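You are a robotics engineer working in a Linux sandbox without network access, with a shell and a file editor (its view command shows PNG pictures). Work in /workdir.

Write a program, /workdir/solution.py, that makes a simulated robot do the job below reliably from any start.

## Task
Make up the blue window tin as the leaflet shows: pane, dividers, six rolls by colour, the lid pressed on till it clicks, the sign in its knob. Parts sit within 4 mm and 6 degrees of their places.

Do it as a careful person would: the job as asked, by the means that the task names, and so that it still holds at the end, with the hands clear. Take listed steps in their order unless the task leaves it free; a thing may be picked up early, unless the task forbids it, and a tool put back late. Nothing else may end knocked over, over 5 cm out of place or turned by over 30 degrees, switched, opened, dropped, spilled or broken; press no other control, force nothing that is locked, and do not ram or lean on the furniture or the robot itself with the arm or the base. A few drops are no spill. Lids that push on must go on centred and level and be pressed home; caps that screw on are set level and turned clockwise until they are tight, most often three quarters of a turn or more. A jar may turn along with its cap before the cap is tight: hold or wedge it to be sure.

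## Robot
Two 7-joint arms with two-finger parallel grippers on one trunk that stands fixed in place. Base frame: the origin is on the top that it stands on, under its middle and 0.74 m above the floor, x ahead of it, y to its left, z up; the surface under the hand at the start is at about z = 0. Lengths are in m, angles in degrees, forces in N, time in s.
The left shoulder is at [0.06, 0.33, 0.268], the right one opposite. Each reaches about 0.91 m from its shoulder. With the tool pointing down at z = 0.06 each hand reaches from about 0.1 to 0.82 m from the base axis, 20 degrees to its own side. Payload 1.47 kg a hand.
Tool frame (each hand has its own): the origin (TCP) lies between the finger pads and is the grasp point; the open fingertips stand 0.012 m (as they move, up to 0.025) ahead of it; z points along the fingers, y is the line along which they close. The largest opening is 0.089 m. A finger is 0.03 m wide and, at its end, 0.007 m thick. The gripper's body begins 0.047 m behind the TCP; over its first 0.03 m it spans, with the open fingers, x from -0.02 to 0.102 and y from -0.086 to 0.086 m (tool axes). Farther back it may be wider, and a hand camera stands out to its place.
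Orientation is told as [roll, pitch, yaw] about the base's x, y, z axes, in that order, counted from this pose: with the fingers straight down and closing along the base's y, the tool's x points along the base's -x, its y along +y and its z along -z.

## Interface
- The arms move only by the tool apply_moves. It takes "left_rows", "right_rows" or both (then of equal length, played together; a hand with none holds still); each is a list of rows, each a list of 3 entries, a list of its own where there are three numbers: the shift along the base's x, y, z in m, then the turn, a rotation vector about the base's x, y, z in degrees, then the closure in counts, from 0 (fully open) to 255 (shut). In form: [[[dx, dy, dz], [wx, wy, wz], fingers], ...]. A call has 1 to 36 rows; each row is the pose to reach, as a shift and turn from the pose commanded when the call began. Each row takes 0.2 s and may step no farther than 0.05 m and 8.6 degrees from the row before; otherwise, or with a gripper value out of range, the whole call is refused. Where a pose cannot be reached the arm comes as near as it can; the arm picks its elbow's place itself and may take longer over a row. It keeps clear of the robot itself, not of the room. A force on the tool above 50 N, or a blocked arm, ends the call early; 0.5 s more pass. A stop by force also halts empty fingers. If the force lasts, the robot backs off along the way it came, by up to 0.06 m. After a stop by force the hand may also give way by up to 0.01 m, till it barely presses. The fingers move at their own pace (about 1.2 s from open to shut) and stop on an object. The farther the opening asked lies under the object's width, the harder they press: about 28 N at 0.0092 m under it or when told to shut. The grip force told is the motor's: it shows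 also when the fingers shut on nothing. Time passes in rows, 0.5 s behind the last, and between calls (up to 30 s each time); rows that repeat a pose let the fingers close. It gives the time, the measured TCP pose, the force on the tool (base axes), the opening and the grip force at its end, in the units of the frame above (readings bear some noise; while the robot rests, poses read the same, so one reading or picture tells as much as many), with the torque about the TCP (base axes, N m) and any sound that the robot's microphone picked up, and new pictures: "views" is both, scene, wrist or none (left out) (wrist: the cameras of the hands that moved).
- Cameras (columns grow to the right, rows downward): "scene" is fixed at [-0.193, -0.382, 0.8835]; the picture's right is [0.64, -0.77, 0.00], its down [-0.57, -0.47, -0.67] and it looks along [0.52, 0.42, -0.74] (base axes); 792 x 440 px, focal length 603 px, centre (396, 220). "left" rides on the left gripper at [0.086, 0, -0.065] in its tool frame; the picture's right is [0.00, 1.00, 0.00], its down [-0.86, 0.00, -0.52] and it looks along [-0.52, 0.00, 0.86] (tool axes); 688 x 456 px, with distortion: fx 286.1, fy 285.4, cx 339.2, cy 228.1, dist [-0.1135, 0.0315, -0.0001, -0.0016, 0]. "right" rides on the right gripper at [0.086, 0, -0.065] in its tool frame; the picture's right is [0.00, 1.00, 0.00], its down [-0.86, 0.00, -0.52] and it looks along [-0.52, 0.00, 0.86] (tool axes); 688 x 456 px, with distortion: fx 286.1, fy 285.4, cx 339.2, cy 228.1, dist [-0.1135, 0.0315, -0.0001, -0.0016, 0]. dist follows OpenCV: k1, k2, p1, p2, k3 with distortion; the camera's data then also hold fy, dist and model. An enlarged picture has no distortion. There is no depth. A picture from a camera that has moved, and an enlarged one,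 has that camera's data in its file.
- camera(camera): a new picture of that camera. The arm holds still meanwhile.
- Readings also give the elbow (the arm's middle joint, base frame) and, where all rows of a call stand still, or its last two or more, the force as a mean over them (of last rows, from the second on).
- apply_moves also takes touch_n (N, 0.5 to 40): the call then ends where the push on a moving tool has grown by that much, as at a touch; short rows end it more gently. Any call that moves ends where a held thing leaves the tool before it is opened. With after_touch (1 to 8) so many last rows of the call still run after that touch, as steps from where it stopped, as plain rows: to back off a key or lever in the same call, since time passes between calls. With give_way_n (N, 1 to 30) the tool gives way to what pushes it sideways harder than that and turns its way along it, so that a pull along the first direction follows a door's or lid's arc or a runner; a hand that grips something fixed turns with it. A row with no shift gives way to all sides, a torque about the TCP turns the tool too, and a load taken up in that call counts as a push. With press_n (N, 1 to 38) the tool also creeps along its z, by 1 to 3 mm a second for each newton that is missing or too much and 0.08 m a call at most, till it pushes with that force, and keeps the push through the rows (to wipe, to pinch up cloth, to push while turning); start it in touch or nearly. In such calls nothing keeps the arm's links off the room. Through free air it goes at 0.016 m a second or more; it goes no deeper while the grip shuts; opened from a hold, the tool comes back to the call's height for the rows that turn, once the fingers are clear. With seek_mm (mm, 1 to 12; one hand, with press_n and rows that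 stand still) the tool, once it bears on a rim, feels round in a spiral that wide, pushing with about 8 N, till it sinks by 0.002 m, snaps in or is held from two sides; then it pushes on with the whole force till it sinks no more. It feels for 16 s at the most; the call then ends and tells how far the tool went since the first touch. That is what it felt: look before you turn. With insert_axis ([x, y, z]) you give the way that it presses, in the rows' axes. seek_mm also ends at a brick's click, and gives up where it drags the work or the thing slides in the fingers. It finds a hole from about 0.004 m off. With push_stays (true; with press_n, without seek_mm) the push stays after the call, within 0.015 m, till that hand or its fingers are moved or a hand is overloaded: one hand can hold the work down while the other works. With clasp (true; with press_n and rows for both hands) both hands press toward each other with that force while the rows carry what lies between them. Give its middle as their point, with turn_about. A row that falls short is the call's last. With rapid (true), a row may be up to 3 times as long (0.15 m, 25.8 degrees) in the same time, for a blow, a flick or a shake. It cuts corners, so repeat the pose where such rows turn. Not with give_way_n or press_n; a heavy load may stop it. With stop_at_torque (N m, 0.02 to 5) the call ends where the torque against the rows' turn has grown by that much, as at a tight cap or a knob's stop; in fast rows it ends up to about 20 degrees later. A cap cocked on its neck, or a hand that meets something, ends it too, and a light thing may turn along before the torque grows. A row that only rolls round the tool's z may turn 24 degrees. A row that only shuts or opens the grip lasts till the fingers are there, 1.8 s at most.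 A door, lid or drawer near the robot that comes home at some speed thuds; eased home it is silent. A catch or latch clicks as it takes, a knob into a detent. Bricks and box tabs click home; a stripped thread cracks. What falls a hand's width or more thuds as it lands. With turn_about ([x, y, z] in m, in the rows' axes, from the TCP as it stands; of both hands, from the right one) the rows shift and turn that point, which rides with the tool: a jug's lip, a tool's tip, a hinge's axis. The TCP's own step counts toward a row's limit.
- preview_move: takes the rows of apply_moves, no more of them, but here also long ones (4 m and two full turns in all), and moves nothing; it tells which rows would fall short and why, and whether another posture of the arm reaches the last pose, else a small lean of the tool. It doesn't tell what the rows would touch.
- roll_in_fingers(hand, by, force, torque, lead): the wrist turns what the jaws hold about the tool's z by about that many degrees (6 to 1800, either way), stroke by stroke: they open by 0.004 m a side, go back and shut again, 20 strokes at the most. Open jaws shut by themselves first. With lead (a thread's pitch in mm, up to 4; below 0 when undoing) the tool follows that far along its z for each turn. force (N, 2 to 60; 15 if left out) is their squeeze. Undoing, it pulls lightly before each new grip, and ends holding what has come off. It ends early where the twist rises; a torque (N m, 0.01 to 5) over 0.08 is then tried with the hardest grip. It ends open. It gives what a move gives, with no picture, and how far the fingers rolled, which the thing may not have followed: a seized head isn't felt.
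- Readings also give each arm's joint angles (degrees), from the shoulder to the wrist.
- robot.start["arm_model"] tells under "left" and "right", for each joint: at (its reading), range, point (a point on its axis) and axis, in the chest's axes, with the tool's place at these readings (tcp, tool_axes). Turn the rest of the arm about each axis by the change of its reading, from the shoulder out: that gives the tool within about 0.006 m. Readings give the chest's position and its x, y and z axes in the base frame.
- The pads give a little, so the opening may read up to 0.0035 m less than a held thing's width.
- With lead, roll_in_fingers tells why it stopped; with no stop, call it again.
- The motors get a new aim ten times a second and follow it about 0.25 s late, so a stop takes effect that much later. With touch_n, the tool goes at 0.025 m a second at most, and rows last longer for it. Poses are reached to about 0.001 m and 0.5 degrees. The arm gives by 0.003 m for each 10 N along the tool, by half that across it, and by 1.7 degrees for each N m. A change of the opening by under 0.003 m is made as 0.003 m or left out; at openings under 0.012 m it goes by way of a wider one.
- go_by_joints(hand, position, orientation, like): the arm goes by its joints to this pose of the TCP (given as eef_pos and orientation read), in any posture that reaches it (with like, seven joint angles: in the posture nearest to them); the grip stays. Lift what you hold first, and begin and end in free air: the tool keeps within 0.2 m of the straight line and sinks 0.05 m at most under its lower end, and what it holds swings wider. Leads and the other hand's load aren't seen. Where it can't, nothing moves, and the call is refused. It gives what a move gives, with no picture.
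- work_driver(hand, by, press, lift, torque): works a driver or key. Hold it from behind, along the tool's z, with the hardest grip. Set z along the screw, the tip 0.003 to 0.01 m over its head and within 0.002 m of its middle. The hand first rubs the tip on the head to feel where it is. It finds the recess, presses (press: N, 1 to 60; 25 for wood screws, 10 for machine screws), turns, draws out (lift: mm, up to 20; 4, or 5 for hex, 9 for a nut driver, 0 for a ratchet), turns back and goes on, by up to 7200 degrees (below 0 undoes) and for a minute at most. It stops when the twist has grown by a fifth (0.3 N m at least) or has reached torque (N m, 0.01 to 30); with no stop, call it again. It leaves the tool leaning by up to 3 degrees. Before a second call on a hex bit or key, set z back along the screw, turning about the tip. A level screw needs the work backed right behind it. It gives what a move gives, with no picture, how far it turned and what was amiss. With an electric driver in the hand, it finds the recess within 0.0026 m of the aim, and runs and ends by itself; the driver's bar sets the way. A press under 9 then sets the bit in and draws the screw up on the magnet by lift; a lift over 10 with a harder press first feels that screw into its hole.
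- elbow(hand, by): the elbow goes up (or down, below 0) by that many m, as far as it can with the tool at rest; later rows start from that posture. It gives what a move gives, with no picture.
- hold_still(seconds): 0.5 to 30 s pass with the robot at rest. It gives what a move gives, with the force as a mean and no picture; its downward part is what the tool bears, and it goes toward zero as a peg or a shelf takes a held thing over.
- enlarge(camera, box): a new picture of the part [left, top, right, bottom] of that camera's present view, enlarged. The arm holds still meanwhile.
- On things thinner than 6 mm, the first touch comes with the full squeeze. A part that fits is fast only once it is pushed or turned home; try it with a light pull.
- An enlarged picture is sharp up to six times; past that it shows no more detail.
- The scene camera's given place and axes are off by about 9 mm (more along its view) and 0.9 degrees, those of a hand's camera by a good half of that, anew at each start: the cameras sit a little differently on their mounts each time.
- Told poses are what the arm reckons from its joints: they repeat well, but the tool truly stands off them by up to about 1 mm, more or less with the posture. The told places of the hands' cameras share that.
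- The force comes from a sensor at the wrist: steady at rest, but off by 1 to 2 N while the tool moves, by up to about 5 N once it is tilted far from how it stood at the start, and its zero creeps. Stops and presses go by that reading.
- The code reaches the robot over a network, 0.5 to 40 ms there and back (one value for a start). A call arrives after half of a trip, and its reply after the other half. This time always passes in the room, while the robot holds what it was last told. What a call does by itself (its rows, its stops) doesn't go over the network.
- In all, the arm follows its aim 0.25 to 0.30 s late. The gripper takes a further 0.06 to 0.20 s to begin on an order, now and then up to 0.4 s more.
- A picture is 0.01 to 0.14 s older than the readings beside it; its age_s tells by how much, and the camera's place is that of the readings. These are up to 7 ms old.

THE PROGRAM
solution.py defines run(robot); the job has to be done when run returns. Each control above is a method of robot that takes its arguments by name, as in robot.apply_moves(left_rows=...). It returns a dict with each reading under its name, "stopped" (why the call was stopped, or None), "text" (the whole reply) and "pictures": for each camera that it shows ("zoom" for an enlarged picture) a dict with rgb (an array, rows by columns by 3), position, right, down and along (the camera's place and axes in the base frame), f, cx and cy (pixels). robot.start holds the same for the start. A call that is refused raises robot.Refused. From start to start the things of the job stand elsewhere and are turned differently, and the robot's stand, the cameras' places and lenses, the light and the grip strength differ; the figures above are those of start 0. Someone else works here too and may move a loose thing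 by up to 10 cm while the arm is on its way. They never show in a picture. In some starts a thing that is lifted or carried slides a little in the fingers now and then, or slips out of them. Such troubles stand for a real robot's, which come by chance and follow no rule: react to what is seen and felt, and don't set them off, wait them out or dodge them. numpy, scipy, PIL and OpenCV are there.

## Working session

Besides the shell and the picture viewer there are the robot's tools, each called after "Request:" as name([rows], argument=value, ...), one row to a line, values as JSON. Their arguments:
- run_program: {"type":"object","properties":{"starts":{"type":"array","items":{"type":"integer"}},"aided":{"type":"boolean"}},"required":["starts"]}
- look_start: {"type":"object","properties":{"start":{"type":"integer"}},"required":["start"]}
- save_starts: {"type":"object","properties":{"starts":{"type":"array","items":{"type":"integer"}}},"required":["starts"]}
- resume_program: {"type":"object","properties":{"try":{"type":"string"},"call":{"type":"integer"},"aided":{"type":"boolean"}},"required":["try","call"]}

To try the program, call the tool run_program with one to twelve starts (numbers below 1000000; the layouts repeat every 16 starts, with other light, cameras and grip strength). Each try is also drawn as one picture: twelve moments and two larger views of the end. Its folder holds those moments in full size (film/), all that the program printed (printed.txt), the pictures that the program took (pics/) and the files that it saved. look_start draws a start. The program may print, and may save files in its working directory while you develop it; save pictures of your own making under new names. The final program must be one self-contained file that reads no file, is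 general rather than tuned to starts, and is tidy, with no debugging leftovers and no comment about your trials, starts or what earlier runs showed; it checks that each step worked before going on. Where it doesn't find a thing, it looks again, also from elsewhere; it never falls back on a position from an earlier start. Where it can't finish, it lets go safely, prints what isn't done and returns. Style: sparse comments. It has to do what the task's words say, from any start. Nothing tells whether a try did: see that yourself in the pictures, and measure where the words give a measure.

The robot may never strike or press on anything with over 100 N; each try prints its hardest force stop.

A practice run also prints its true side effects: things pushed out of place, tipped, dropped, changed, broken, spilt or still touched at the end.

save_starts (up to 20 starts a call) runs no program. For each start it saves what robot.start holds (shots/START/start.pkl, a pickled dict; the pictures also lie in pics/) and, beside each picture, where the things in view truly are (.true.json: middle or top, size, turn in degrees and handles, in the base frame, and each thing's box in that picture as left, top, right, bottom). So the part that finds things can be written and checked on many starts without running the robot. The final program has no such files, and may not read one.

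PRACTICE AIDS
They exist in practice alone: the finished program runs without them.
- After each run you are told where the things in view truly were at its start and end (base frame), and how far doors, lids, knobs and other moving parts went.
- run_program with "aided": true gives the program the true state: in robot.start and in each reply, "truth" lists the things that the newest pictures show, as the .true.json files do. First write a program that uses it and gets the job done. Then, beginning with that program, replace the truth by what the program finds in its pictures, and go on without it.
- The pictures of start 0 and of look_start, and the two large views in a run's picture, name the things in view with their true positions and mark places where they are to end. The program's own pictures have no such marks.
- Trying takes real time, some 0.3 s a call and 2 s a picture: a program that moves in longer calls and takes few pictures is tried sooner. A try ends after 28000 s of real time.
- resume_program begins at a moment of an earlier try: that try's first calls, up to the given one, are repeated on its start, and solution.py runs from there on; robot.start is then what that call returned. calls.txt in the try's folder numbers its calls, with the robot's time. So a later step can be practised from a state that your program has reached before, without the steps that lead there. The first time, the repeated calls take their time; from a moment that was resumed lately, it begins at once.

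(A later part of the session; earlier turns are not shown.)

```bash
cd /workdir && sed -n 520,1000p main.py
```

```text
            other, other_score = best_fit(views, self.upper, guesses, [0.003, 0.003, 0.003, 4, 1, 1])
            if other_score > max(score, support(views, self.upper, guesses[3]) + 0.05):
                pose, score = other, other_score
            sunk = min(apply(pose, self.core)[:, 2].min() - 0.0015, 0)
            self.set_pose(frame(z=-sunk) @ (pose @ self.flip if upside_down(views, self, pose) else pose))
            return self.pose, score
        return pose, score

    def guesses(self, places):
        """Poses in which it may have come to rest, each with the shape and the spread to fit."""
        for level in (0.004, 0.04, 0.1):
            for flat, slope in product(places(self.face, frame(z=level), level, range(0, 180, 5)), SLOPES):
                yield self.body, flat @ slope @ frame(roll=90) @ frame(*-self.centre), [0.008, 0.015, 0.008, 12, 3, 10]
        for foot in (0.002, 0.02):
            for pose in places(self.edge, frame(z=foot), foot + self.top, range(0, 180, 2), blur=1, alone=True):
                yield self.upper, pose, [0.008, 0.008, 0.008, 12, 3, 3]

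    def bed(self):
        """The frame of the lying plate's upper face, with x along it."""
        normal = self.pose[:3, 1] * np.sign(self.pose[2, 1])
        return axes_at(apply(self.pose, self.centre) + 0.0015 * normal, self.pose[:3, 0], normal)

    def side_grasps(self):
        """Ways to pinch it by two edges where it lies: a penalty, the grip and the tool's pose."""
        end = self.length / 2 - 0.015
        pinches = [(self.top, turn, shift, pitch) for turn in (0, 180) for shift in {min(end, 0.048), end} for pitch in range(-15, 46, 15)]
        if self.length < OPEN - 0.01:
            pinches += [(self.length, 90, shift, pitch) for shift in (0, -0.012, 0.012) for pitch in range(-60, 61, 15)]
        # The more the fingers lean, the deeper they must reach past the edges.
        bites = [(bite, lean) for bite, lean in product((12, 6, 3), (0, -3, 3, -10, 10, -19, 19)) if abs(lean) < 2 * bite]
        for (span, turn, shift, pitch), (bite, lean), half in product(pinches, bites, (0, 180)):
            depth = bite * MM + span / 2 * abs(np.sin(np.radians(lean))) - 0.015 * abs(np.sin(np.radians(pitch)))
            tips = self.bed() @ frame(yaw=turn) @ frame(x=shift, z=-depth, roll=lean) @ frame(pitch=pitch) @ frame(yaw=half) @ DOWN
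            wide = min(span + 0.009, OPEN)
            penalty = 12 / bite + (lean / 12) ** 2 + abs(pitch) / 8 + 40 * abs(shift)
            yield penalty, Grip(span, wide, span - 0.009, wide), tips @ frame(z=-fingertips(span))

    def nudges(self):
        """Ways to move it where it lies: its shift, the fingertips' place, and the radius at which they roll it."""
        for turn, aside in product(range(0, 360, 90), (0, -0.012, 0.012, -0.022, 0.022)):
            edge = self.bed() @ frame(yaw=turn) @ frame(-(self.top if turn % 180 else self.length) / 2, aside, -0.004)
            way = 0.04 * levelled(edge)[:3, 0]
            yield way, edge[:3, 3] - way / 2, 0


class Sign(Plate):
    def __init__(self):
        super().__init__("sign", 70, 55, (YELLOW, YELLOW_ON_TAN, YELLOW), frame(z=0.1235), product(range(-20, 21, 2), range(40, 50, 2)))

    def set_pose(self, pose, inside=False):
        super().set_pose(pose)

    def guesses(self, places):
        for (shape, pose, spread), turn in product(super().guesses(places), (0, 90)):
            yield shape, pose @ frame(*self.centre, pitch=turn) @ frame(*-self.centre), spread


class Roll(Part):
    grip, depth, core = Grip(0.05, 0.064, 0.04, 0.053), 0.019, np.linspace(-0.03, 0.03, 5)[:, None] * UP
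    top, foot, centre, turns, raises, patience = 0.049, 0.049, np.zeros(3), range(0, 360, 20), (0, 0.009), 7
    rests = [frame(z=0.025, pitch=90) @ frame(yaw=turn) for turn in range(0, 360, 15)]

    def __init__(self, colour, x, y):
        super().__init__(colour + " roll", ROLL_END, Cylinder(TINTS[colour]))
        self.colour, self.seat = colour, frame(x, y, FLOOR + self.foot, yaw=90)

    def set_pose(self, pose, inside=False):
        self.pose = pose @ DOWN if pose[2, 2] < 0 else pose
        self.lying, leaning = tilt_of(self.pose) > 45, tilt_of(self.pose) > 8
        self.shape, self.size = (self.body, 0.14) if leaning else (ROLL_END, 0.09)
        self.spread = [0.008, 0.012, 0.012, 10, 6, 0] if leaning else [0.012, 0.012, 0.006, 0, 0, 0]

    def guesses(self, places):
        for level in (0.03, 0.06, 0.09, 0.12):
            for flat, slope in product(places(self.body, frame(z=level, pitch=90), level, range(0, 180, 10)), (0, 25, -25, 50, -50)):
                yield self.body, flat @ frame(pitch=slope), [0.015, 0.008, 0.015, 10, 14, 0]
        for level in (0.102, 0.135, 0.16):
            for pose in places(ROLL_END, frame(z=level - self.top), level, [0], blur=1):
                yield ROLL_END, pose, [0.004, 0.004, 0.012, 0, 0, 0]

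    def bed(self):
        """The frame of the lying roll with x along it and z upward."""
        return axes_at(self.pose[:3, 3], self.pose[:3, 2], upward(self.pose[:3, 2]))

    def side_grasps(self):
        grip = Grip(0.05, 0.06, 0.04, 0.06)
        for turn, lean in product((0, 180), (0, 12, -12, 24, -24)):
            yield (lean / 15) ** 2, grip, self.bed() @ frame(roll=lean) @ frame(z=0.008, yaw=turn) @ DOWN
        if self.pose[2, 3] > 0.06:
            # Across the dividers, only its upper end may be clear of the tin's walls.
            for turn, lean, pitch in product((0, 180), range(-48, 49, 12), (0, 30)):
                tips = self.bed() @ frame(x=0.034, roll=lean) @ frame(z=-0.006, pitch=pitch) @ frame(yaw=turn) @ DOWN
                yield 8 + (lean / 20) ** 2, grip, tips @ frame(z=-fingertips(grip.width))

    def badly_held(self, hold):
        return self.lying and abs(hold[2, 3]) > 0.01

    def nudges(self):
        for side in (-1, 1):
            along, across, _ = side * levelled(self.bed())[:3, :3].T
            yield 0.016 * across, self.pose[:3, 3], 0.025
            yield 0.04 * along, self.pose[:3, 3] - 0.07 * along - 0.005 * UP, 0


class Lid(Part):
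    grip, depth = Grip(0.024, 0.045, 0.0, 0.04), 0.023
    top, size, seat, clicked = 0.059, 0.15, frame(z=0.0785), False
    spread = [0.008, 0.008, 0.005, 4, 4, 3]

    def __init__(self):
        lid, knob = (-115, 115, -80, 80, 0, 31.5), [(-23, 23, 2 * side, 12 * side, 0, 59) for side in (-1, 1)]
        super().__init__("lid", Boxes([lid], BLUE, bevel=0.9), Boxes([lid, *knob], BLUE))
        self.face, self.core = face(230, 160, 31.5, BLUE), np.array([[0, 0, 0.03]])

    def guesses(self, places):
        for level in (0.04, 0.07, 0.1, 0.12):
            for flat, slope in product(places(self.face, frame(z=level - 0.0315), level, range(0, 180, 4)), SLOPES):
                yield self.shape, flat @ slope, [0.015, 0.015, 0.015, 12, 12, 4]


CAMERA, SIGHT = np.array([0.086, 0, -0.065]), np.array([-0.518, 0, 0.855])
HOUSING = np.array([*product(np.linspace(0.03, 0.103, 6), (-0.025, 0, 0.025), np.linspace(-0.05, -0.11, 6)),
                    *product((-0.04, 0, 0.04), (-0.045, 0, 0.045), np.linspace(-0.09, -0.21, 5))])


@lru_cache
def hand_hull(width):
    return np.r_[finger(width, -1), finger(width, 1), HOUSING]


def tip_room(things, tool, inner, outer, way):
    """The least gap to the things of the fingertips' ends, taken between two widths and moved along a way."""
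    tips = [(x, side * width / 2, fingertips(inner)) for x, side, width in product((-0.015, 0, 0.015), (-1, 1), np.linspace(inner, outer, 5))]
    swept = apply(tool, tips) + np.linspace(0, 1, int(np.linalg.norm(way) / 0.003) + 1)[:, None, None] * way
    return min(thing.distance(swept.reshape(-1, 3)).min() for thing in things)


def viewpoint(point, yaw, distance):
    tool = frame(yaw=yaw) @ DOWN
    return frame(*(point - apply(tool, CAMERA + distance * SIGHT))) @ tool


class Hand:
    def __init__(self, robot, side, walls):
        self.robot, self.side, self.sign, self.walls = robot, side, 1 if side == "right" else -1, walls
        model, chest = robot.start["arm_model"][side], np.array(robot.start["chest position"])
        self.zero, self.limits = np.radians(model["at"]), np.radians(model["range"])
        self.points, self.axes = np.array(model["point"]) + chest, unit(np.array(model["axis"]))
        self.home = np.eye(4)
        self.home[:3, :3], self.home[:3, 3] = np.array(model["tool_axes"]).T, np.array(model["tcp"]) + chest
        self.column = np.array([0.06, -0.33 * self.sign])
        self.mount, self.closure, self.failed, self.knocks = np.zeros(6), 0, [], 0
        self.load, self.held, self.origin, self.clicked = None, None, None, False
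        self.read(robot.start)
        self.aim = self.pose

    def forward(self, joints):
        chain, points, axes = np.eye(4), [], []
        turns = Rotation.from_rotvec(self.axes * (joints - self.zero)[:, None]).as_matrix()
        for point, axis, turn in zip(self.points, self.axes, turns):
            points.append(apply(chain, point))
            axes.append(chain[:3, :3] @ axis)
            link = np.eye(4)
            link[:3, :3], link[:3, 3] = turn, point - turn @ point
            chain = chain @ link
        return chain @ self.home, np.array(points), np.array(axes)

    def joints(self, pose):
        """Joint angles for the pose with the elbow up, or None if it is out of reach or too near the walls."""
        hull = hand_hull(OPEN)
        if (self.walls.distance(apply(pose, hull)) < 0.008 - 0.2 * hull[:, 2]).any():
            return None
        x, y = pose[:2, 3] - self.column
        azimuth = np.degrees(np.arctan2(y, x))
        yaw = np.degrees(np.arctan2(-pose[0, 1], pose[1, 1]))
        joints = np.radians([self.sign * azimuth, -20, 0, 130, 0, 75, self.sign * (180 - (yaw - azimuth) % 360)])
        free = [0, 1, 3, 4, 5, 6]
        for _ in range(30):
            tool, points, axes = self.forward(joints)
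            error = np.r_[pose[:3, 3] - tool[:3, 3], 0.3 * np.radians(turn_between(tool, pose))]
            if np.linalg.norm(error) < 1e-4:
                joints[6] = (joints[6] + np.pi) % (2 * np.pi) - np.pi
                # High poses are reached by the joints, which keeps farther from the limits than rows do.
                spare = np.degrees(np.minimum(joints - self.limits[:, 0], self.limits[:, 1] - joints).min())
                return np.degrees(joints) if spare > (3.5 if pose[2, 3] > 0.2 else 2) else None
            slope = np.c_[np.cross(axes, tool[:3, 3] - points), 0.3 * axes].T[:, free]
            step = np.linalg.solve(slope.T @ slope + 1e-5 * np.eye(6), slope.T @ error)
            joints[free] += step * min(1, 0.4 / abs(step).max())
        return None

    def inward(self, pose):
        """The pose drawn back from the walls to where the hand is free to turn."""
        beyond = np.maximum((inverse(self.walls.pose) @ pose)[:3, 3] - (0.55, 0.06, np.inf), 0)
        return frame(*-self.walls.pose[:3, :3] @ beyond) @ pose

    def crowding(self, pose, width, things, margin=0.012):
        """A penalty for too little room between the hand and the robot, the table or the things."""
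        hull = apply(pose, hand_hull(width))
        gaps = [np.linalg.norm(hull[:, :2] - axis, axis=1).min() - radius
                for axis, radius in ((self.column, 0.06), (self.column * [1, -1], 0.145), (0, 0.06))]
        gaps.append(hull[:, 2].min() + 0.012)
        near = [thing.distance(hull).min() for thing in things]
        touching = 8 * sum(gap < MM for gap in near) + 20 * (gaps[1] < -0.006)
        return sum((max(margin - gap, 0) / 0.006) ** 2 for gap in gaps + near) + touching

    def cost(self, pose, width, things, margin=0.012):
        """How awkward a pose is: by the room, the joints, the reach and what has failed there before."""
        joints = self.joints(pose)
        if joints is None:
            return np.inf
        near = [bad for bad in self.failed if apart(pose, bad) < 0.012 + 0.07 * abs(pose[2, 1])]
        failures = sum(np.linalg.norm(turn_between(pose, bad)) < 6 for bad in near)
        strain = (joints[6] / 130) ** 4 + np.sum((pose[:2, 3] - self.column) ** 2) / 0.25
        return self.crowding(pose, width, things, margin) + strain + 30 * failures

    def read(self, reply):
        self.pose = frame(*reply[self.side + "_eef_pos"], *reply[self.side + "_orientation"]) @ DOWN
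        self.width = reply[self.side + "_width"]
        self.clicked |= any(sound in reply.get("text", "") for sound in ("snap", "click"))
        if self.load and self.width < self.held.squeeze + 0.0012:
            part, self.load, self.aim = self.load, None, self.pose
            part.lose(self.pose)
            raise Trouble(f"the {part.name} is not in the fingers")
        return reply

    def rows(self, rows, **options):
        rows = [[list(map(float, shift)), list(map(float, turn)), self.closure] for shift, turn in rows]
        return self.read(self.robot.apply_moves(**{self.side + "_rows": rows}, **options))

    def stay(self, count, **options):
        return self.rows(np.zeros((count, 2, 3)), **options)

    def grip(self, width):
        closure = float(255 * (1 - width / OPEN))
        if closure != self.closure:
            self.closure = closure
            self.stay(3)

    def take(self, part, grip, origin):
        self.grip(grip.squeeze)
        self.load, self.held, self.origin, self.clicked = part, grip, origin, False
        self.stay(1)
        if not -0.0045 < self.width - grip.width < 0.0015:
            self.load = None
            raise Trouble(f"the {part.name} is askew or not alone in the fingers")

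    def let_go(self):
        self.load = None
        self.grip(self.held.release)

    def move(self, goal, step=0.03, **options):
        """Goes in a straight line; tells whether something stopped it."""
        for _ in range(2):
            shift, turn = goal[:3, 3] - self.aim[:3, 3], turn_between(self.aim, goal)
            count = int(max(np.linalg.norm(shift) / step, np.linalg.norm(turn) / 6)) + 1
            start = self.aim
            for first in range(0, count, 36):
                rows = np.arange(1, min(count - first, 36) + 1)[:, None, None] / count * np.array([shift, turn])
                stopped = self.rows(rows, **options)["stopped"]
                share = (self.pose - start)[:3, 3] @ shift / (shift @ shift + 1e-9) if stopped else (first + len(rows)) / count
                self.aim = np.eye(4)
                self.aim[:3, :3] = Rotation.from_rotvec(min(share, 1) * turn, degrees=True).as_matrix() @ start[:3, :3]
                self.aim[:3, 3] = start[:3, 3] + share * shift
                if stopped:
                    return True
            if np.linalg.norm(self.pose[:3, 3] - goal[:3, 3]) < 0.003:
                return False
            self.aim = self.pose
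        self.failed.append(goal)
        raise Unreachable(f"the {self.side} hand falls short")

    def rise(self, z):
        if self.pose[2, 3] < z - 0.003:
            self.move(at_height(self.aim, z))

    def travel(self, goal):
        """Goes by the joints, swinging and turning only well away from the walls and the arms' columns."""
        joints = self.joints(goal)
        if joints is None:
            raise Unreachable(f"the {self.side} hand cannot reach that far")
        legs, turning = [(goal, joints)], np.linalg.norm(turn_between(self.pose, goal)) > 20
        for end in (goal, self.pose):
            clear = self.inward(frame(x=0.3 - end[0, 3]) @ end if turning and end[0, 3] < 0.3 else end)
            if apart(clear, end) > 0.03:
                there, via = self.joints(end), self.joints(clear)
                if there is not None and via is not None and abs(via - there).max() < 90:
                    legs.insert(0, (clear, via))
        for pose, like in legs:
            angles = Rotation.from_matrix((pose @ DOWN)[:3, :3]).as_euler("xyz", degrees=True)
            try:
                reply = self.robot.go_by_joints(hand=self.side, position=pose[:3, 3].tolist(),
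                                                orientation=angles.tolist(), like=like.tolist())
            except self.robot.Refused:
                self.failed.append(goal)
                raise Unreachable(f"the {self.side} arm has no way there") from None
            stopped = self.read(reply)["stopped"]
            self.aim = self.pose if stopped else pose
            if stopped:
                self.knocks += 1
                self.failed.append(goal)
                raise Trouble(stopped)

    def look(self, point=None, zoom=1):
        self.read(self.robot.hold_still(seconds=0.5))
        if point is None:
            picture = self.robot.camera(camera=self.side)["pictures"][self.side]
        else:
            lens = self.robot.start["pictures"][self.side]
            ray = apply(inverse(self.pose), point) - CAMERA
            offset = np.array([ray[1], ray @ np.cross(SIGHT, [0, 1, 0])]) / (ray @ SIGHT)
            size = np.array(lens["rgb"].shape[1::-1])
            half = size / 2 / zoom
            middle = np.clip([lens["cx"], lens["cy"]] + lens["f"] * offset, half, size - half)
            box = np.r_[middle - half, middle + half].astype(int).tolist()
            picture = self.robot.enlarge(camera=self.side, box=box)["pictures"]["zoom"]
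        return View(picture, self.mount, self.pose, self.width)


SURVEY = {"right": ((0.42, -0.32, 90, 0), (0.46, -0.36, 180, 22), (0.46, -0.1, 180, 22), (0.42, -0.24, 270, 0)),
          "left": ((0.34, 0.16, 90, 0), (0.38, 0.14, 180, 22), (0.38, 0.4, 180, 22), (0.34, 0.36, 260, 0))}
WIGGLE = ((0, 0), (-1, 0), (1, 0), (-2, 0), (2, 0), (0, -1.5), (0, 1.5), (-3, 0), (3, 0))
TOLERANCES = ((0.0025, 2.5), (0.0032, 3.5), (0.004, 5))
# The hand's turn, tilt and spin in a nudge.
PUSHING = [*product(range(0, 360, 90), (0, 20, -20, 40, -40), [0])]
ROLLING = [*product((90, 270), range(-24, 25, 4), (0, 10, -10))]
MEETING = (0.35, 0, 0.3)
RAILS = (-100, -50, 0, 50, 100)


class Job:
    def __init__(self, robot):
        # The wall behind the leaflet and the shelf to its right; they are taken to be near until it is seen.
        walls = Boxes([(-900, 900, 214, 900, -100, 900), (695, 1500, -900, 900, -100, 900)], None, step=500)
        self.walls = Thing("walls", walls, pose=frame(0.45, yaw=-90))
        self.hands = Hand(robot, "right", self.walls), Hand(robot, "left", self.walls)
        self.tin = Thing("tin", TIN, Boxes([(-111.5, 111.5, -76.5, 76.5, 0, 3), *WALLS], BLUE, step=50), frame(0.3, 0.05))
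        self.leaflet = Thing("leaflet", Boxes([(-210, 210, 0, 300, 0, 0)], BRIGHT), Boxes([(-210, 210, 0, 300, -170, 0)], BRIGHT))
        rails = [(-120, 120, y - 10, y + 10, 0, 22) for y in RAILS]
        self.rack = Thing("slotted board", face(250, 250, 8, DARK), Boxes([(-125, 125, -125, 125, 0, 8), *rails], DARK, step=50))
        card = TAN_ON_YELLOW, TAN, TAN
        self.pane = Plate("pane", 170, 84, (GLASS, GLASS, None), frame(0, -0.0709, FLOOR))
        self.long = Plate("long divider", 214, 56, card, frame(0, 0.0041, FLOOR), product((-37, -35, 35, 37), range(30, 56, 2)))
        self.shorts = [Plate("short divider", 136, 56, card, frame(x, 0.0041, FLOOR, yaw=90), product((-1, 1), range(2, 28, 2)))
                       for x in (-0.0361, 0.0361)]
        self.rolls = [Roll(colour, x, y) for colour, x in zip(TINTS, (-0.0723, 0, 0.0723)) for y in (0.0391, -0.031)]
        self.lid, self.sign = Lid(), Sign()
        self.parts = [self.pane, self.long, *self.shorts, *self.rolls, self.lid, self.sign]
        self.parked, self.reviewer, self.clutter, self.surveys = set(), None, None, 0

    def other(self, hand):
        return self.hands[hand is self.hands[0]]

    def nearest(self, pose):
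        return self.hands[int(pose[1, 3] > 0)]

    def things(self, without=None):
        return [thing for thing in (self.tin, self.leaflet, self.walls, *self.parts) if thing.pose is not None and thing is not without]

    def missing(self, kind):
        """The parts to look for. One that was lost comes last, so that it is not mistaken for its twin."""
        held = [hand.load for hand in self.hands]
        parts = [part for part in self.parts if isinstance(part, kind) and part.pose is None and part not in held]
        return sorted(parts, key=lambda part: part.lost_at is not None)

    def park(self, hand):
        """Puts the hand aside, facing the tin."""
        if hand not in self.parked:
            hand.rise(CARRY)
            x, y = self.tin.pose[:2, 3]
            hand.travel(frame(max(x, 0.3), y - 0.38 * hand.sign, 0.4, yaw=90 * hand.sign) @ DOWN)
            if not hand.load:
                hand.grip(OPEN)
            self.parked.add(hand)

    def use(self, hand):
        self.park(self.other(hand))
        self.parked.discard(hand)

    # Finding things

    def overview(self):
        """Pictures of the whole table, from other places each time."""
        views, round_ = [], self.surveys % 3
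        self.surveys += 1
        for hand in self.hands:
            if not hand.load:
                self.use(hand)
                hand.grip(OPEN)
                for x, y, yaw, tilt in SURVEY[hand.side]:
                    shift = (0, -0.05, 0.04)[round_]
                    with suppress(Unreachable):
                        hand.travel(frame(x + shift, y + shift * hand.sign / 2, 0.37, yaw=yaw + 400 * shift) @ DOWN @ frame(pitch=tilt))
                        views.append(hand.look())
        return views

    def around(self, hand, point, size, count=3):
        """Close pictures of a point from several sides."""
        self.use(hand)
        hand.rise(0.2)
        if not hand.load:
            hand.grip(OPEN)
        x, y = point[:2] - hand.column
        views, azimuth = [], np.degrees(np.arctan2(y, x))
        outside = CLOSED_TIN.distance(apply(inverse(self.tin.pose), [point * [1, 1, 0]]))[0] > 0
        for k, wanted in enumerate(np.linspace(300, 60, count)):
            options = []
            for turn, farther in product(range(-60, 61, 20), (0, 0.06, 0.12)):
                distance = 0.28 + 0.04 * (k % 2) + farther
                facing = viewpoint(point, azimuth + wanted + turn, distance)
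                pose = hand.inward(facing)
                hidden = CLOSED_TIN.distance(apply(inverse(self.tin.pose), np.linspace(point, apply(pose, CAMERA), 20))) < 0.02
                penalty = (turn / 25) ** 2 + farther / 0.04 + (apart(pose, facing) / 0.08) ** 2 + 1.5 * hidden.sum() * outside
                options.append((penalty + hand.cost(pose, OPEN, self.things(), 0.03), distance, pose))
            for cost, distance, pose in sorted(options, key=lambda option: option[0])[:3]:
                with suppress(Unreachable):
                    if cost < 30:
                        hand.travel(pose)
                        views.append(hand.look(point, max(0.75 * distance / size, 1.4)))
                    break
        if len(views) < 2:
            raise Trouble("there is no way to a close look")
        return views

    def tin_guesses(self, views, *known):
        rim = (230, 160, 110) if self.lid.clicked else (223, 153, 90)
        places = [*known, *sweep(views, face(*rim, BLUE), np.eye(4), rim[2] * MM, range(0, 180, 4), 8, blur=2, spacing=0.05)]
        found = [best_fit(views, self.tin.shape, [place, place @ frame(yaw=180)], [0.01, 0.01, 0, 0, 0, 4]) for place in places]
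        return sorted(found, key=lambda item: -support(views, self.tin.shape, item[0], 6))

    def calibrate(self, hand, guess):
        """Finds the tin and, from its known shape, how the hand's camera sits on its mount."""
        views, results = self.around(hand, apply(guess, 0.06 * UP), 0.135, 4), []
        spread = [0.012, 0.012, 0, 0, 0, 4]
        for flip, roll, pitch in product((0, 180), (0, -1, 1), (0, -1, 1)):
            hand.mount[:] = 0, 0, 0, roll, pitch, 0
            pose = search(views, TIN, guess @ frame(yaw=flip), spread)
            pose = refine(views, TIN, pose, spread, (16, 12, 8, 5, 3, 2, 2), hand.mount)
            results.append((support(views, TIN, pose), pose, hand.mount.copy()))
        score, pose, mount = max(results, key=lambda result: result[0])
        if score > 0.6:
            self.tin.pose, hand.mount[:] = pose, mount
        else:
            hand.mount[:] = 0
        return score > 0.6

    def begin(self):
        for _ in range(3):
            views = self.overview()
            for guess, _ in self.tin_guesses(views)[:2]:
                with suppress(Trouble):
                    if self.calibrate(self.hands[1], guess) and self.calibrate(self.hands[0], self.tin.pose):
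                        self.parked.clear()
                        return self.find_parts(views)
        raise Trouble("the tin is not to be found")

    def find_tin(self, views):
        pose, score = self.tin_guesses(views, self.tin.pose)[0]
        if score > 0.45 and apart(pose, self.tin.pose) < 0.15:
            self.set_tin(pose)

    def set_tin(self, pose):
        for part in self.parts:
            if part.placed:
                part.pose = pose @ inverse(self.tin.pose) @ part.pose
        if apart(pose, self.tin.pose) > 0.02:
            self.parked.clear()
        self.tin.pose = pose

    def find_leaflet(self, views):
        guesses = sweep(views, self.leaflet.shape, frame(z=0.005, roll=60), 0, range(-130, -49, 2), 10, [self.walls])
        pose, score = best_fit(views, self.leaflet.shape, guesses, [0.03, 0.004, 0.004, 0, 1.5, 1])
        if score > 0.55:
            self.leaflet.pose, self.walls.pose = pose, levelled(pose)

    def find_parts(self, views):
        if self.leaflet.pose is None:
            self.find_leaflet(views)
        for part in self.parts:
            if not part.placed and not any(hand.load is part for hand in self.hands):
                part.last, part.pose = part.pose, None
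        if self.lid.pose is None:
```

```bash
cd /workdir && sed -n 1000,1270p main.py
```

```text
        if self.lid.pose is None:
            guesses = sweep(views, self.lid.face, frame(z=0.007), 0.04, range(0, 180, 4), 3, [self.tin])
            pose, score = best_fit(views, self.lid.shape, guesses, self.lid.spread)
            self.lid.pose = pose if score > 0.4 else None
        self.find_plates(views)
        self.find_rolls(views)
        self.clutter = cv2.dilate(np.linalg.norm(edges_from_above(views, 0.004, None, 1.5), axis=2), np.ones((25, 25)))

    def find_plates(self, views):
        guesses = sweep(views, self.rack.shape, np.eye(4), 0.008, range(0, 90, 3), 2, [self.tin])
        board, _ = best_fit(views, self.rack.shape, guesses, [0.005, 0.005, 0, 0, 0, 3])
        slots = Boxes([(-120, 120, y - 2.5, y + 2.5, 22, 22) for y in RAILS], DARK)
        self.rack.pose = max(board, board @ frame(yaw=90), key=lambda pose: support(views, slots, pose))
        plates = self.missing(Plate)
        found = [[plate.fit_in_slot(views, self.rack.pose @ frame(y=y * MM, z=0.008)) for y in RAILS] for plate in plates]
        scores = np.array([[score for _, score in row] for row in found]).reshape(-1, len(RAILS))
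        scores[[plate.lost_at is not None for plate in plates]] -= 0.1
        for k, slot in zip(*linear_sum_assignment(np.maximum(scores, 0.45), maximize=True)):
            if scores[k, slot] > 0.45:
                plates[k].set_pose(found[k][slot][0])

    def find_fallen(self, views, part, least):
        """Looks for a part that lies, leans or stands anywhere, above all near where it was lost."""
        def places(shape, rest, level, turns, blur=1.5, alone=False):
            avoid = [thing for thing in self.things() if alone or thing is self.leaflet]
            return sweep(views, shape, rest, level, turns, 10 if alone else 4, avoid, blur, part.lost_at)

        guesses = list(part.guesses(places))
        if isinstance(part, Plate):
            steps = product((0, -0.04, 0.04), (-0.01, 0.01, 0.03, 0.05, 0.07), range(-24, 25, 12))
            guesses += [(part.caught, self.seat(part) @ frame(x, 0, z, pitch=pitch), [0.02, 0.003, 0.012, 3, 7, 2]) for x, z, pitch in steps]
        found = [(*fit(views, shape, pose, spread), shape, spread) for shape, pose, spread in guesses]
        found = [item for item in sorted(found, key=lambda item: -item[1]) if self.may_be(views, part, item[0])]
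        found = [fit(views, shape, pose, spread) for pose, _, shape, spread in found[:6]] + [item[:2] for item in found[:1]]
        for pose, score in sorted(found, key=lambda item: -item[1]):
            if score > least + 0.1 * (part is self.pane) and self.may_be(views, part, pose):
                return part.set_pose(pose)

    def may_be(self, views, part, pose):
        """Whether the part could be at that pose, by its colour and by what else is there."""
        core = apply(pose, part.core)
        gaps = np.min([core[:, 2]] + [thing.distance(core) for thing in self.things()], 0)
        if part in self.rolls:
            return gaps.min() > 0.017 and colour_of(views, pose) == part.colour
        if isinstance(part, Plate) and warmth(views, part, pose) < (-0.43 if part is self.pane else 0.38):
            return False
        shared = [np.mean(thing.distance(core) < 0.004) for thing in self.things() if isinstance(thing, Plate)]
        return gaps.min() > -0.006 and max(shared, default=0) < 0.35

    def find_rolls(self, views):
        def take(found, colour=None):
            for pose, score in sorted(found, key=lambda item: -item[1]):
                for roll in self.missing(Roll):
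                    if score > 0.45 and colour in (None, roll.colour) and self.may_be(views, roll, pose):
                        roll.set_pose(pose)

        guesses = sweep(views, ROLL_END, frame(z=0.053), 0.102, [0], 8, self.things(), blur=1)
        standing = [fit(views, ROLL_END, pose, [0.004, 0.004, 0.005, 0, 0, 0]) for pose in guesses]
        take([(pose, score) for pose, score in standing if score > 0.62])
        for colour in reversed(TINTS):
            if any(roll.pose is None for roll in self.rolls if roll.colour == colour):
                shape = Cylinder(TINTS[colour])
                guesses = sweep(views, shape, frame(z=0.027, pitch=90), 0.027, range(0, 180, 10), 20, self.things() + [self.rack])
                take([fit(views, shape, pose, [0.004, 0.008, 0.015, 10, 0, 0]) for pose in guesses], colour)

    def survey(self):
        views = self.overview()
        self.find_tin(views)
        self.find_parts(views)
        self.reviewer = None
        return views

    def find_again(self, part):
        """Looks in the tin if the part was lost there, then over the table, then closely where it was lost."""
        if part.lost_at is not None and apart(part.lost_at, self.tin.pose) < 0.15:
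            self.confirm(self.hands[part.tries % 2], part)
        if part.pose is None:
            views = self.survey()
            if part.pose is None:
                part.lose(self.rack.pose if isinstance(part, Plate) else self.tin.pose)
                point = at_height(part.lost_at, 0.04)[:3, 3]
                self.find_fallen(self.around(self.nearest(part.lost_at), point, 0.25, 4), part, 0.56)
            if part.pose is None:
                self.find_fallen(views, part, 0.45)

    def inspect(self, hand, part):
        """Measures where the part is from close by."""
        point = apply(part.pose, part.centre if part.lying else 0.6 * part.top * UP)
        views = self.around(hand, point, part.size)
        pose, score = part.measure(views)
        if score < (0.42 if part.lying else 0.5) or part in self.rolls and colour_of(views, pose) != part.colour:
            part.lose(part.pose)
            raise Trouble(f"the {part.name} is not where it was")
        part.pose, part.lost_at = levelled(pose) if tilt_of(pose) < 1.5 else pose, None

    def review(self, hand, fresh=None):
        """Measures the tin and checks the part just put in, and the rolls that stand in it."""
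        for again in (False, True):
            height = 0.135 if self.sign.placed else 0.11 if self.lid.placed else 0.06
            views = self.around(hand, apply(self.tin.pose, height * UP), 0.135)
            pose, score = fit(views, self.tin.shape, self.tin.pose, [0.006, 0.006, 0, 0, 0, 3])
            if score > (0.2 if again else 0.5):
                break
            if again:
                raise Trouble("the tin is not to be found")
            self.find_tin(self.overview())
        self.set_tin(pose)
        self.reviewer = hand
        for part in self.parts:
            if part.placed and (part is fresh or part is self.lid or part in self.rolls and not self.lid.placed):
                self.check(views, part, *TOLERANCES[max(part.tries // 4, part is not fresh)])

    def check(self, views, part, off, lean):
        seat = self.seat(part)
        pose, score = fit(views, part.shape, seat, np.minimum(part.spread, [0.002, 0.002, 0.0005, 1, 0.3, 1]))
        other = best_fit(views, part.shape, [frame(z=z) @ seat for z in np.arange(0, 0.03 if score < 0.5 else MM, 0.007)], part.spread)
        if other[1] > score + 0.12:
            pose, score = other
        least = (0.4 if part in (self.pane, self.lid) else 0.55) + 0.14 * (part.lost_at is not None)
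        error, seen = inverse(seat) @ pose, score > least
        if part is self.lid and self.lid.clicked:
            part.pose = pose if seen else seat
        elif seen:
            part.pose, part.lost_at = pose, None
            part.placed = part is not self.lid and apart(pose, seat) < off and error[2, 3] < 0.0035 and tilt_of(error) < lean
        else:
            part.placed = False
            part.lose(seat)

    def seat(self, part):
        if part is self.sign and self.lid.placed:
            return at_height(levelled(self.lid.pose), part.seat[2, 3])
        return self.tin.pose @ part.seat

    # Handling things

    def ease(self, hand, part, pose, width, margin=0.012):
        before = frame(*0.06 * upward(pose[:3, 1])) @ pose
        if any(hand.joints(at_height(before, z)) is None for z in np.linspace(CARRY, before[2, 3], 3)):
            return np.inf
        return hand.cost(pose, width, self.things(without=part), margin)

    def seats(self, hand, part, hold):
        poses = [self.seat(part) @ frame(yaw=turn) for turn in (0, 180)]
        return sorted(((self.ease(hand, part, pose @ hold, part.grip.release, 0.005), pose) for pose in poses), key=lambda option: option[0])

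    def plan(self, part, hands):
        """The easiest way to take the part to its seat; it has no grasp if there is none."""
        best = Plan(np.inf, None, None, None, None)
        for hand in hands:
            across, options = 20 * ((part.pose[1, 3] - self.tin.pose[1, 3]) * hand.sign > 0.12), []
            if part.lying:
                options = [(across + penalty + self.digging(tool, grip), grip, tool, part.pose) for penalty, grip, tool in part.side_grasps()]
            for higher, tilt in product(part.raises, part.tilts):
                penalty, hold = across + (tilt / 12) ** 2 + higher / MM * (1 - min(part.fumbles, 2)), frame(z=higher) @ part.hold(tilt)
                if not part.lying and penalty < best.cost:
                    penalty += self.seats(hand, part, hold)[0][0]
                    poses = [part.pose @ frame(yaw=turn) for turn in part.turns]
                    options += [(penalty, part.grip, pose @ hold, pose) for pose in poses]
            for penalty, grip, tool, pose in sorted(options, key=lambda option: option[0]):
                if penalty < best.cost and penalty + hand.crowding(tool, grip.opening, self.things(part)) < best.cost:
                    cost = penalty + self.trapping(part, tool, grip) + self.ease(hand, part, tool, grip.opening)
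                    if cost < best.cost:
                        best = Plan(cost, hand, grip, tool, inverse(pose) @ tool)
        return best

    def trapping(self, part, tool, grip):
        """A penalty for anything else that the fingers would shut on or, unless the part can roll aside, come down on."""
        things = self.things(without=part)
        if part.lying and (isinstance(part, Plate) or part.pose[2, 3] > 0.06):
            return 60 * (tip_room(things, tool, grip.width, grip.opening + 0.014, 0.04 * upward(tool[:3, 1])) < 0.003)
        return 60 * (tip_room(things, tool, grip.width, grip.opening, np.zeros(3)) < 0)

    def digging(self, tool, grip):
        """A penalty for fingers that would have to sink into the table or the slotted board."""
        hull = apply(tool, hand_hull(grip.width))
        hull = hull[hull[:, 2] < 0.025]
        return 5 * (min(hull[:, 2].min(initial=0), self.rack.distance(hull).min(initial=0)) / MM) ** 2

    def hemmed_in(self, part, plan):
        if plan.grasp is None or not part.lying:
            return plan.grasp is None
        hull = apply(plan.grasp, hand_hull(plan.grip.opening))
        hull = hull[apply(inverse(part.bed()), hull)[:, 2] > 0.002]
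        gap = min(thing.distance(hull).min() for thing in self.things(without=part) + [self.rack])
        return gap < 0.002 or self.digging(plan.grasp, plan.grip) + self.trapping(part, plan.grasp, plan.grip) > 7

    def cramped(self, plate, way):
        """A penalty for moving a lying plate toward other things or across rails; its middle line may meet none."""
        core, things = apply(plate.pose, plate.core), self.things(without=plate)
        beside = np.array([thing.distance(core + way + 0.02 * UP) for thing in things])
        gaps = np.array([[thing.distance(core + share * way) for thing in things + [self.rack]] for share in np.linspace(0, 1.25, 18)])
        gaps[:, -1] += 0.004
        if ((gaps[0] > 0.005) & (gaps.min(0) < 0))[:, 1::3].any():
            return np.inf
        rammed = np.minimum(gaps[0], 0.002) - np.minimum(gaps.min(0), 0.002)
        inward = max(0.15 - apart(frame(*core.mean(0) + way), self.rack.pose), 0)
        return 1000 * (np.maximum(0.07 - beside, 0) ** 2).sum() + 5000 * rammed.sum() + 300 * inward

    def strokes(self, hand, roll, way):
        """How many more nudges after this one would bring a lying roll to where the fingers have room."""
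        things, core, shifts = self.things(without=roll) + [self.rack], apply(roll.pose, roll.core), [way]
        for count in range(roll.patience):
            shifts = [shift for shift in shifts if min(thing.distance(core + shift).min() for thing in things) > 0.02]
            for shift, (_, grip, tool) in product(shifts, roll.side_grasps()):
                if hand.crowding(frame(*shift) @ tool, grip.opening, things) < 2 and hand.joints(frame(*shift) @ tool) is not None:
                    return count
            shifts = np.unique(np.round([shift + step for shift, (step, _, _) in product(shifts, roll.nudges())], 5), axis=0)
        return roll.patience + 3 * (len(shifts) == 0)

    def free_push(self, part, start, way):
        things, rails = (tip_room(things, start, 0, 0.014, way) for things in (self.things(without=part), [self.rack]))
        return things > 0 and rails > -0.003

    def plan_nudge(self, hand, part):
        """The best way to move a lying part into the open: its shift, the tool's first pose and the opening."""
        middle, least, best = apply(part.pose, part.centre), np.inf, None
        for way, pivot, radius in part.nudges():
            width = 0.03 if radius else 0
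            penalty = 15 * self.strokes(hand, part, way) if part in self.rolls else self.cramped(part, way)
            penalty += 30 * any(np.linalg.norm(middle + way - place) < 0.6 * np.linalg.norm(way) for place in part.trail)
            penalty += 100 * np.linalg.norm(np.cross(pivot - middle, unit(way)))
            for turn, tilt, spin in ROLLING if radius else PUSHING:
                tips = frame(*pivot, yaw=heading(part.bed()) + turn) @ DOWN @ frame(pitch=tilt) @ frame(yaw=spin)
                shift = -0.3 * (way @ tips[:3, 0]) * tips[:3, 0] if radius else 0.0105 * abs(tips[2, 0]) * UP
                start = frame(*shift) @ tips @ frame(z=-radius - fingertips(width))
                cost = penalty + (abs(tilt) + abs(spin)) / 4
                if cost < least and (radius or self.free_push(part, start, 1.25 * way)):
                    cost += max(self.ease(hand, part, pose, width) + hand.crowding(pose, width, [self.rack], 0.008)
                                for pose in (start, frame(*way) @ start))
                    if cost < least:
                        least, best = cost, (way, start, width)
        if best is None:
            raise Trouble(f"the {part.name} is out of reach")
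        return best

    def nudge(self, hand, part):
        """Pushes or rolls a lying part with the fingertips, away from what it lies against."""
        way, start, width = self.plan_nudge(hand, part)
        middle = apply(part.pose, part.centre)
        part.trail, part.fumbles = (*part.trail, middle, middle + way), 0
        hand.travel(at_height(start, CARRY))
        hand.grip(width)
        if hand.move(frame(z=0.06) @ start, touch_n=8) or hand.move(frame(z=0.006) @ start, step=0.002, touch_n=5):
            hand.failed.append(start)
            raise Trouble(f"the fingers met something over the {part.name}")
        if width:
            hand.move(frame(z=-0.002) @ start, step=MM, touch_n=2)
            hand.rows([(max(k, 0) * way / 16, (0, 0, 0)) for k in range(-2, 33)], press_n=4, insert_axis=[0, 0, -1])
            hand.aim = hand.pose
        else:
            if hand.move(start, step=MM / 2, touch_n=3):
                hand.move(frame(z=MM / 2) @ hand.aim)
            hand.move(frame(*1.25 * way) @ hand.aim, step=0.0015, touch_n=4)
        hand.move(frame(z=0.01) @ hand.aim, step=0.002)
        views = self.around(hand, middle + way, part.size + 0.02)
        guesses = [frame(*share * way - fall * UP) @ part.pose for share, fall in product(np.arange(0, 2.1, 0.25), (0, 0.008, 0.016))]
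        part.set_pose(best_fit(views, part.shape, guesses, part.spread)[0])

    def pick(self, part, plan):
        _, hand, grip, grasp, _ = plan
        if grasp is None:
            raise Trouble(f"the {part.name} is out of reach")
        back = upward(grasp[:3, 1])
        before = frame(*(0.07 if part.lying else 0.045) * back) @ grasp
        hand.travel(at_height(before, CARRY))
        hand.grip(grip.opening)
        touched = hand.move(before, touch_n=8)
        _, score = fit([hand.look()], part.shape, part.pose, [0.002, 0.002, 0.002, 0, 0, 0])
        if score < 0.5 and (part.doubted is None or apart(part.doubted, part.pose) > 0.003):
            part.doubted = part.pose
```

```bash
cd /workdir && sed -n 1270,1520p main.py
```

```text
            part.doubted = part.pose
            raise Trouble(f"the {part.name} seems to have been moved")
        slack = 0.007 if part in self.rolls and part.lying else 0.003
        try:
            if touched or hand.move(grasp, step=0.002, touch_n=5) and hand.pose[2, 3] > grasp[2, 3] + slack:
                hand.move(before)
                raise Trouble(f"the hand met something beside the {part.name}")
            hand.take(part, grip, grasp)
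        except Trouble:
            hand.failed.append(grasp)
            part.fumbles += 1
            raise
        hand.rise(CARRY)

    def offer_roll(self, giver, taker, roll, middle):
        """Turns the roll's open end to the taker; tells the roll's pose as the taker sees it, and the hold."""
        def facing(distance):
            return middle @ frame(z=distance) @ DOWN

        def show(offer):
            giver.travel(offer)
            taker.travel(facing(0.15))
            return taker.look(apply(middle, roll.top * UP), 2.5)

        offers = [frame(*MEETING, 0, -45 * end, 90 * end * giver.sign) @ DOWN @ frame(z=-0.008) for end in (1, -1)]
        roughness = []
        for offer in offers:
            view = show(offer)
            pose, _ = fit([view], ROLL_END, middle, [0.012, 0.012, 0, 0, 0, 0])
            roughness.append(crinkles(view, pose))
            taker.travel(facing(0.26))
        views = [show(offers[np.argmax(roughness)])]
        taker.grip(0.07)
        taker.move(facing(0.095))
        pose, score = fit(views + [taker.look()], ROLL_END, middle, [0.012, 0.012, 0.004, 0, 0, 0])
        if score < 0.4:
            raise Trouble("the roll is not seen in the other hand")
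        return pose, roll.hold()

    def offer_plate(self, giver, taker, plate, held):
        """Turns the plate's upper edge to the taker; tells the plate's pose as the taker sees it, and the hold."""
        plate.depth, options, in_the_way = 0.016, [], apply(held, hand_hull(giver.held.release))
        for turn, tilt, shift in product((0, 180), (0, 15, -15, 25, -25), (0, -0.02, 0.02)):
            hold = frame(shift, yaw=turn) @ plate.hold(tilt)
            gap = min(cdist(apply(frame(z=z) @ hold, hand_hull(0.03)), in_the_way).min() for z in (0, 0.02, 0.04))
            penalty = min(self.seats(taker, plate, hold)[0][0], 50) + (tilt / 12) ** 2 + 300 * abs(shift) + (max(0.012 - gap, 0) / MM) ** 2
            for side, lean, swing in product((90, -90), (30, 45, 60, 75), (0, 30, -30)):
                pose = frame(*MEETING, 0, -lean, swing - 90 * giver.sign) @ frame(*-plate.centre, yaw=side)
                steep = max(tilt_of(pose @ held @ DOWN), lean)
                if steep < 85 and all(penalty < option[0] for option in options):
                    cost = giver.cost(pose @ held, OPEN, []) + taker.cost(pose @ frame(z=0.1) @ hold, OPEN, [])
                    options.append((penalty + cost + (steep / 45) ** 2 + abs(swing) / 30, pose, hold))
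        _, pose, hold = min(options, key=lambda option: option[0])
        giver.travel(pose @ held)
        views = []
        for aside in (0.08, 0):
            taker.travel(pose @ frame(y=aside * np.sign(held[1, 2]), z=0.1) @ hold)
            views.append(taker.look())
        taker.grip(0.03)
        seen, score = fit(views, plate.body, pose, [0, 0.005, 0.002, 4, 0, 4])
        return seen if score > 0.4 else pose, hold

    def hand_over(self, giver, part, held):
        """The other hand takes a part that was lying by its upper end."""
        taker = self.other(giver)
        self.parked.discard(taker)
        try:
            if part in self.rolls:
                pose, hold = self.offer_roll(giver, taker, part, frame(*MEETING, 0, -45, -90 * giver.sign))
            else:
                pose, hold = self.offer_plate(giver, taker, part, held)
            taker.move(pose @ frame(z=0.035) @ hold)
            if taker.move(pose @ hold, step=0.002, touch_n=5):
                raise Trouble("the hands have met")
            taker.take(part, part.grip, None)
        except Trouble:
            taker.grip(part.grip.opening)
            taker.move(taker.aim @ frame(z=-0.08))
            raise
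        giver.let_go()
        giver.move(giver.aim @ frame(z=-0.08), step=0.01)
        part.pose = None
        self.use(taker)
        return taker, hold

    def tin_in_place(self, watcher):
        view = watcher.look(apply(self.tin.pose, 0.05 * UP), 2.5)
        pose, score = fit([view], self.tin.shape, self.tin.pose, [0.004, 0.004, 0, 0, 0, 2])
        return score > 0.3 and apart(pose, self.tin.pose) < 0.006

    def lower(self, hand, seat, hold, slack, height=0.0):
        """Feels the part down to that height over its seat, trying a little to the sides where it catches."""
        for x, y in WIGGLE:
            goal = seat @ frame(x * MM, y * MM, height) @ hold
            hand.move(at_height(goal, hand.pose[2, 3] + 0.003), touch_n=8)
            if not hand.move(goal, step=MM, touch_n=3) or hand.pose[2, 3] - goal[2, 3] < slack:
                return
            hand.move(frame(z=0.003) @ hand.aim)
        raise Trouble(f"the {hand.load.name} catches on something")

    def press_lid(self, hand):
        for force, rows in ((12, 8), (25, 8), (38, 8), (38, 24)):
            if force < 30 or not hand.clicked:
                hand.stay(rows, press_n=force, insert_axis=[0, 0, -1])
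        hand.aim = hand.pose
        if not hand.clicked:
            hand.move(frame(z=-0.014) @ hand.aim, step=0.4 * MM, touch_n=40)
        if not hand.clicked:
            raise Trouble("the lid has not clicked")
        self.lid.clicked, self.tin.shape = True, CLOSED_TIN

    def hover(self, hand, part, hold):
        """Brings the part over its seat, either way round; tells the seat."""
        height = 0.03 if part in (self.lid, self.sign) else 0.102
        checked = False
        for _ in range(3):
            seat = self.seats(hand, part, hold)[0][1]
            with suppress(Unreachable):
                hand.rise(CARRY)
                hand.travel(at_height(seat @ hold, CARRY + 0.02 * (part is self.sign)))
                if checked or self.tin_in_place(self.other(hand)):
                    hand.move(seat @ frame(z=height) @ hold)
                    return seat
                checked = True
                self.review(self.other(hand))
                self.use(hand)
        raise Trouble(f"there is no way to the {part.name}'s seat")

    def set_in(self, hand, part, hold):
        seat = self.hover(hand, part, hold)
        if part in self.shorts:
            # Its back end runs close by the wall, and the fingers must stay over the long divider.
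            self.lower(hand, frame(*-0.002 * self.tin.pose[:3, 1]) @ seat, hold, 0, 0.075)
            self.lower(hand, seat, hold, 0.004, part.depth + 0.002)
        elif part in self.rolls:
            self.lower(hand, seat, hold, 0.02, 0.004)
        else:
            self.lower(hand, seat, hold, 0.013 if part in (self.lid, self.sign) else 0.03, -0.003)
        if part is self.lid:
            self.press_lid(hand)
        hand.let_go()
        hand.rise(CARRY)

    def confirm(self, hand, part):
        part.set_pose(self.seat(part), inside=True)
        part.placed = True
        self.review(hand, part)

    def next_part(self):
        """The first part not yet in place, or its standing twin if it has fallen over beside that."""
        part, twin, *_ = [part for part in self.parts if not part.placed] + [None, None]
        if twin in self.shorts and part in self.shorts and part.pose is not None and twin.pose is not None:
            if part.lying and not twin.lying and apart(part.pose, twin.pose) < 0.15:
                return twin
        return part

    def put(self, part):
        if part.pose is None:
            self.find_again(part)
            if part is not self.next_part() or part.pose is None:
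                return
        plan = self.plan(part, self.hands)
        hand = self.nearest(part.pose) if self.hemmed_in(part, plan) else plan.hand
        placer = self.other(hand) if part.lying else hand
        if self.reviewer is not placer:
            self.review(placer)
            if part is not self.next_part() or part.pose is None:
                return
        for nudges in range(part.patience + 1):
            self.inspect(hand, part)
            plan = self.plan(part, [hand])
            if nudges == part.patience or not part.lying or part.fumbles < 2 and not self.hemmed_in(part, plan):
                break
            self.nudge(hand, part)
        self.pick(part, plan)
        if part.badly_held(plan.hold):
            return self.lay_down(hand, part, plan.hold)
        hand, hold = self.hand_over(hand, part, plan.hold) if part.lying else (hand, plan.hold)
        self.set_in(hand, part, hold)
        self.confirm(hand, part)

    def free_spot(self, hand, part):
        """A pose for the part on the bare table."""
        middle, things = np.s_[70:-70:12, 90:180:12], self.things(without=part) + [self.rack]
        spots = GRID[middle].reshape(-1, 3)
        room = np.min([thing.distance(spots) for thing in things], 0)
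        best = np.argsort(self.clutter[middle].ravel() + 20 * np.maximum(part.size - 0.03 - room, 0))[:30]
        poses = [frame(*spot + part.foot * UP, yaw=turn) for spot in spots[best] for turn in range(0, 360, 90)]
        poses = [pose for pose in poses if min(thing.distance(apply(pose, part.core)).min() for thing in things) > 0.04] or poses
        return min(poses, key=lambda pose: self.ease(hand, part, pose @ part.hold(), part.grip.opening) + 10 * abs(pose[1, 3]))

    def set_down(self, hand):
        """Puts what the hand holds back where it came from."""
        part = hand.load
        self.use(hand)
        if hand.origin is None:
            part.set_pose(self.free_spot(hand, part))
            hand.origin = part.pose @ part.hold()
        hand.rise(CARRY)
        with suppress(Trouble):
            hand.travel(at_height(hand.origin, CARRY))
            hand.move(frame(z=0.04) @ hand.origin, touch_n=5)
            self.lower(hand, hand.origin @ DOWN, DOWN, 0.01)
        if hand.load:
            hand.move(at_height(hand.aim, hand.origin[2, 3]), step=0.002, touch_n=3)
            hand.let_go()

    def lay_down(self, hand, part, hold):
        """Lays a plate that is held by its foot, or a roll held by its end, on the table to be taken anew."""
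        spot = at_height(self.free_spot(hand, part), 0)
        poses = [spot @ frame(yaw=turn) @ rest @ hold for turn, rest in product((0, 180), part.rests)]
        hand.origin = min(poses, key=lambda pose: self.ease(hand, part, pose, hand.held.release) + tilt_of(pose @ DOWN) / 10)
        self.set_down(hand)
        hand.move(hand.aim @ frame(z=-0.04), step=0.005)
        part.lose(spot)

    def recover(self):
        """Lifts the hands clear and sets down whatever is held."""
        self.reviewer = None
        for hand in sorted(self.hands, key=lambda hand: hand.load is not None):
            with suppress(Trouble):
                if hand.load:
                    self.set_down(hand)
                if hand.pose[2, 3] < CARRY - 0.01:
                    hand.grip(min(hand.width + 0.01, OPEN))
                    hand.rise(CARRY)

    def work(self):
        self.begin()
        while (part := self.next_part()) and part.tries < 11 and sum(hand.knocks for hand in self.hands) < 2:
            part.tries += 1
            try:
                self.put(part)
            except Trouble as trouble:
                print(f"Trying again: {trouble}.")
                self.recover()


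def run(robot):
    job = Job(robot)
    try:
        job.work()
    except Trouble as trouble:
        print(trouble)
    for hand in job.hands:
        with suppress(Trouble):
            job.park(hand)
    undone = [part.name for part in job.parts if not part.placed]
    print("Not done: " + ", ".join(undone) if undone else "The tin is made up.")
```

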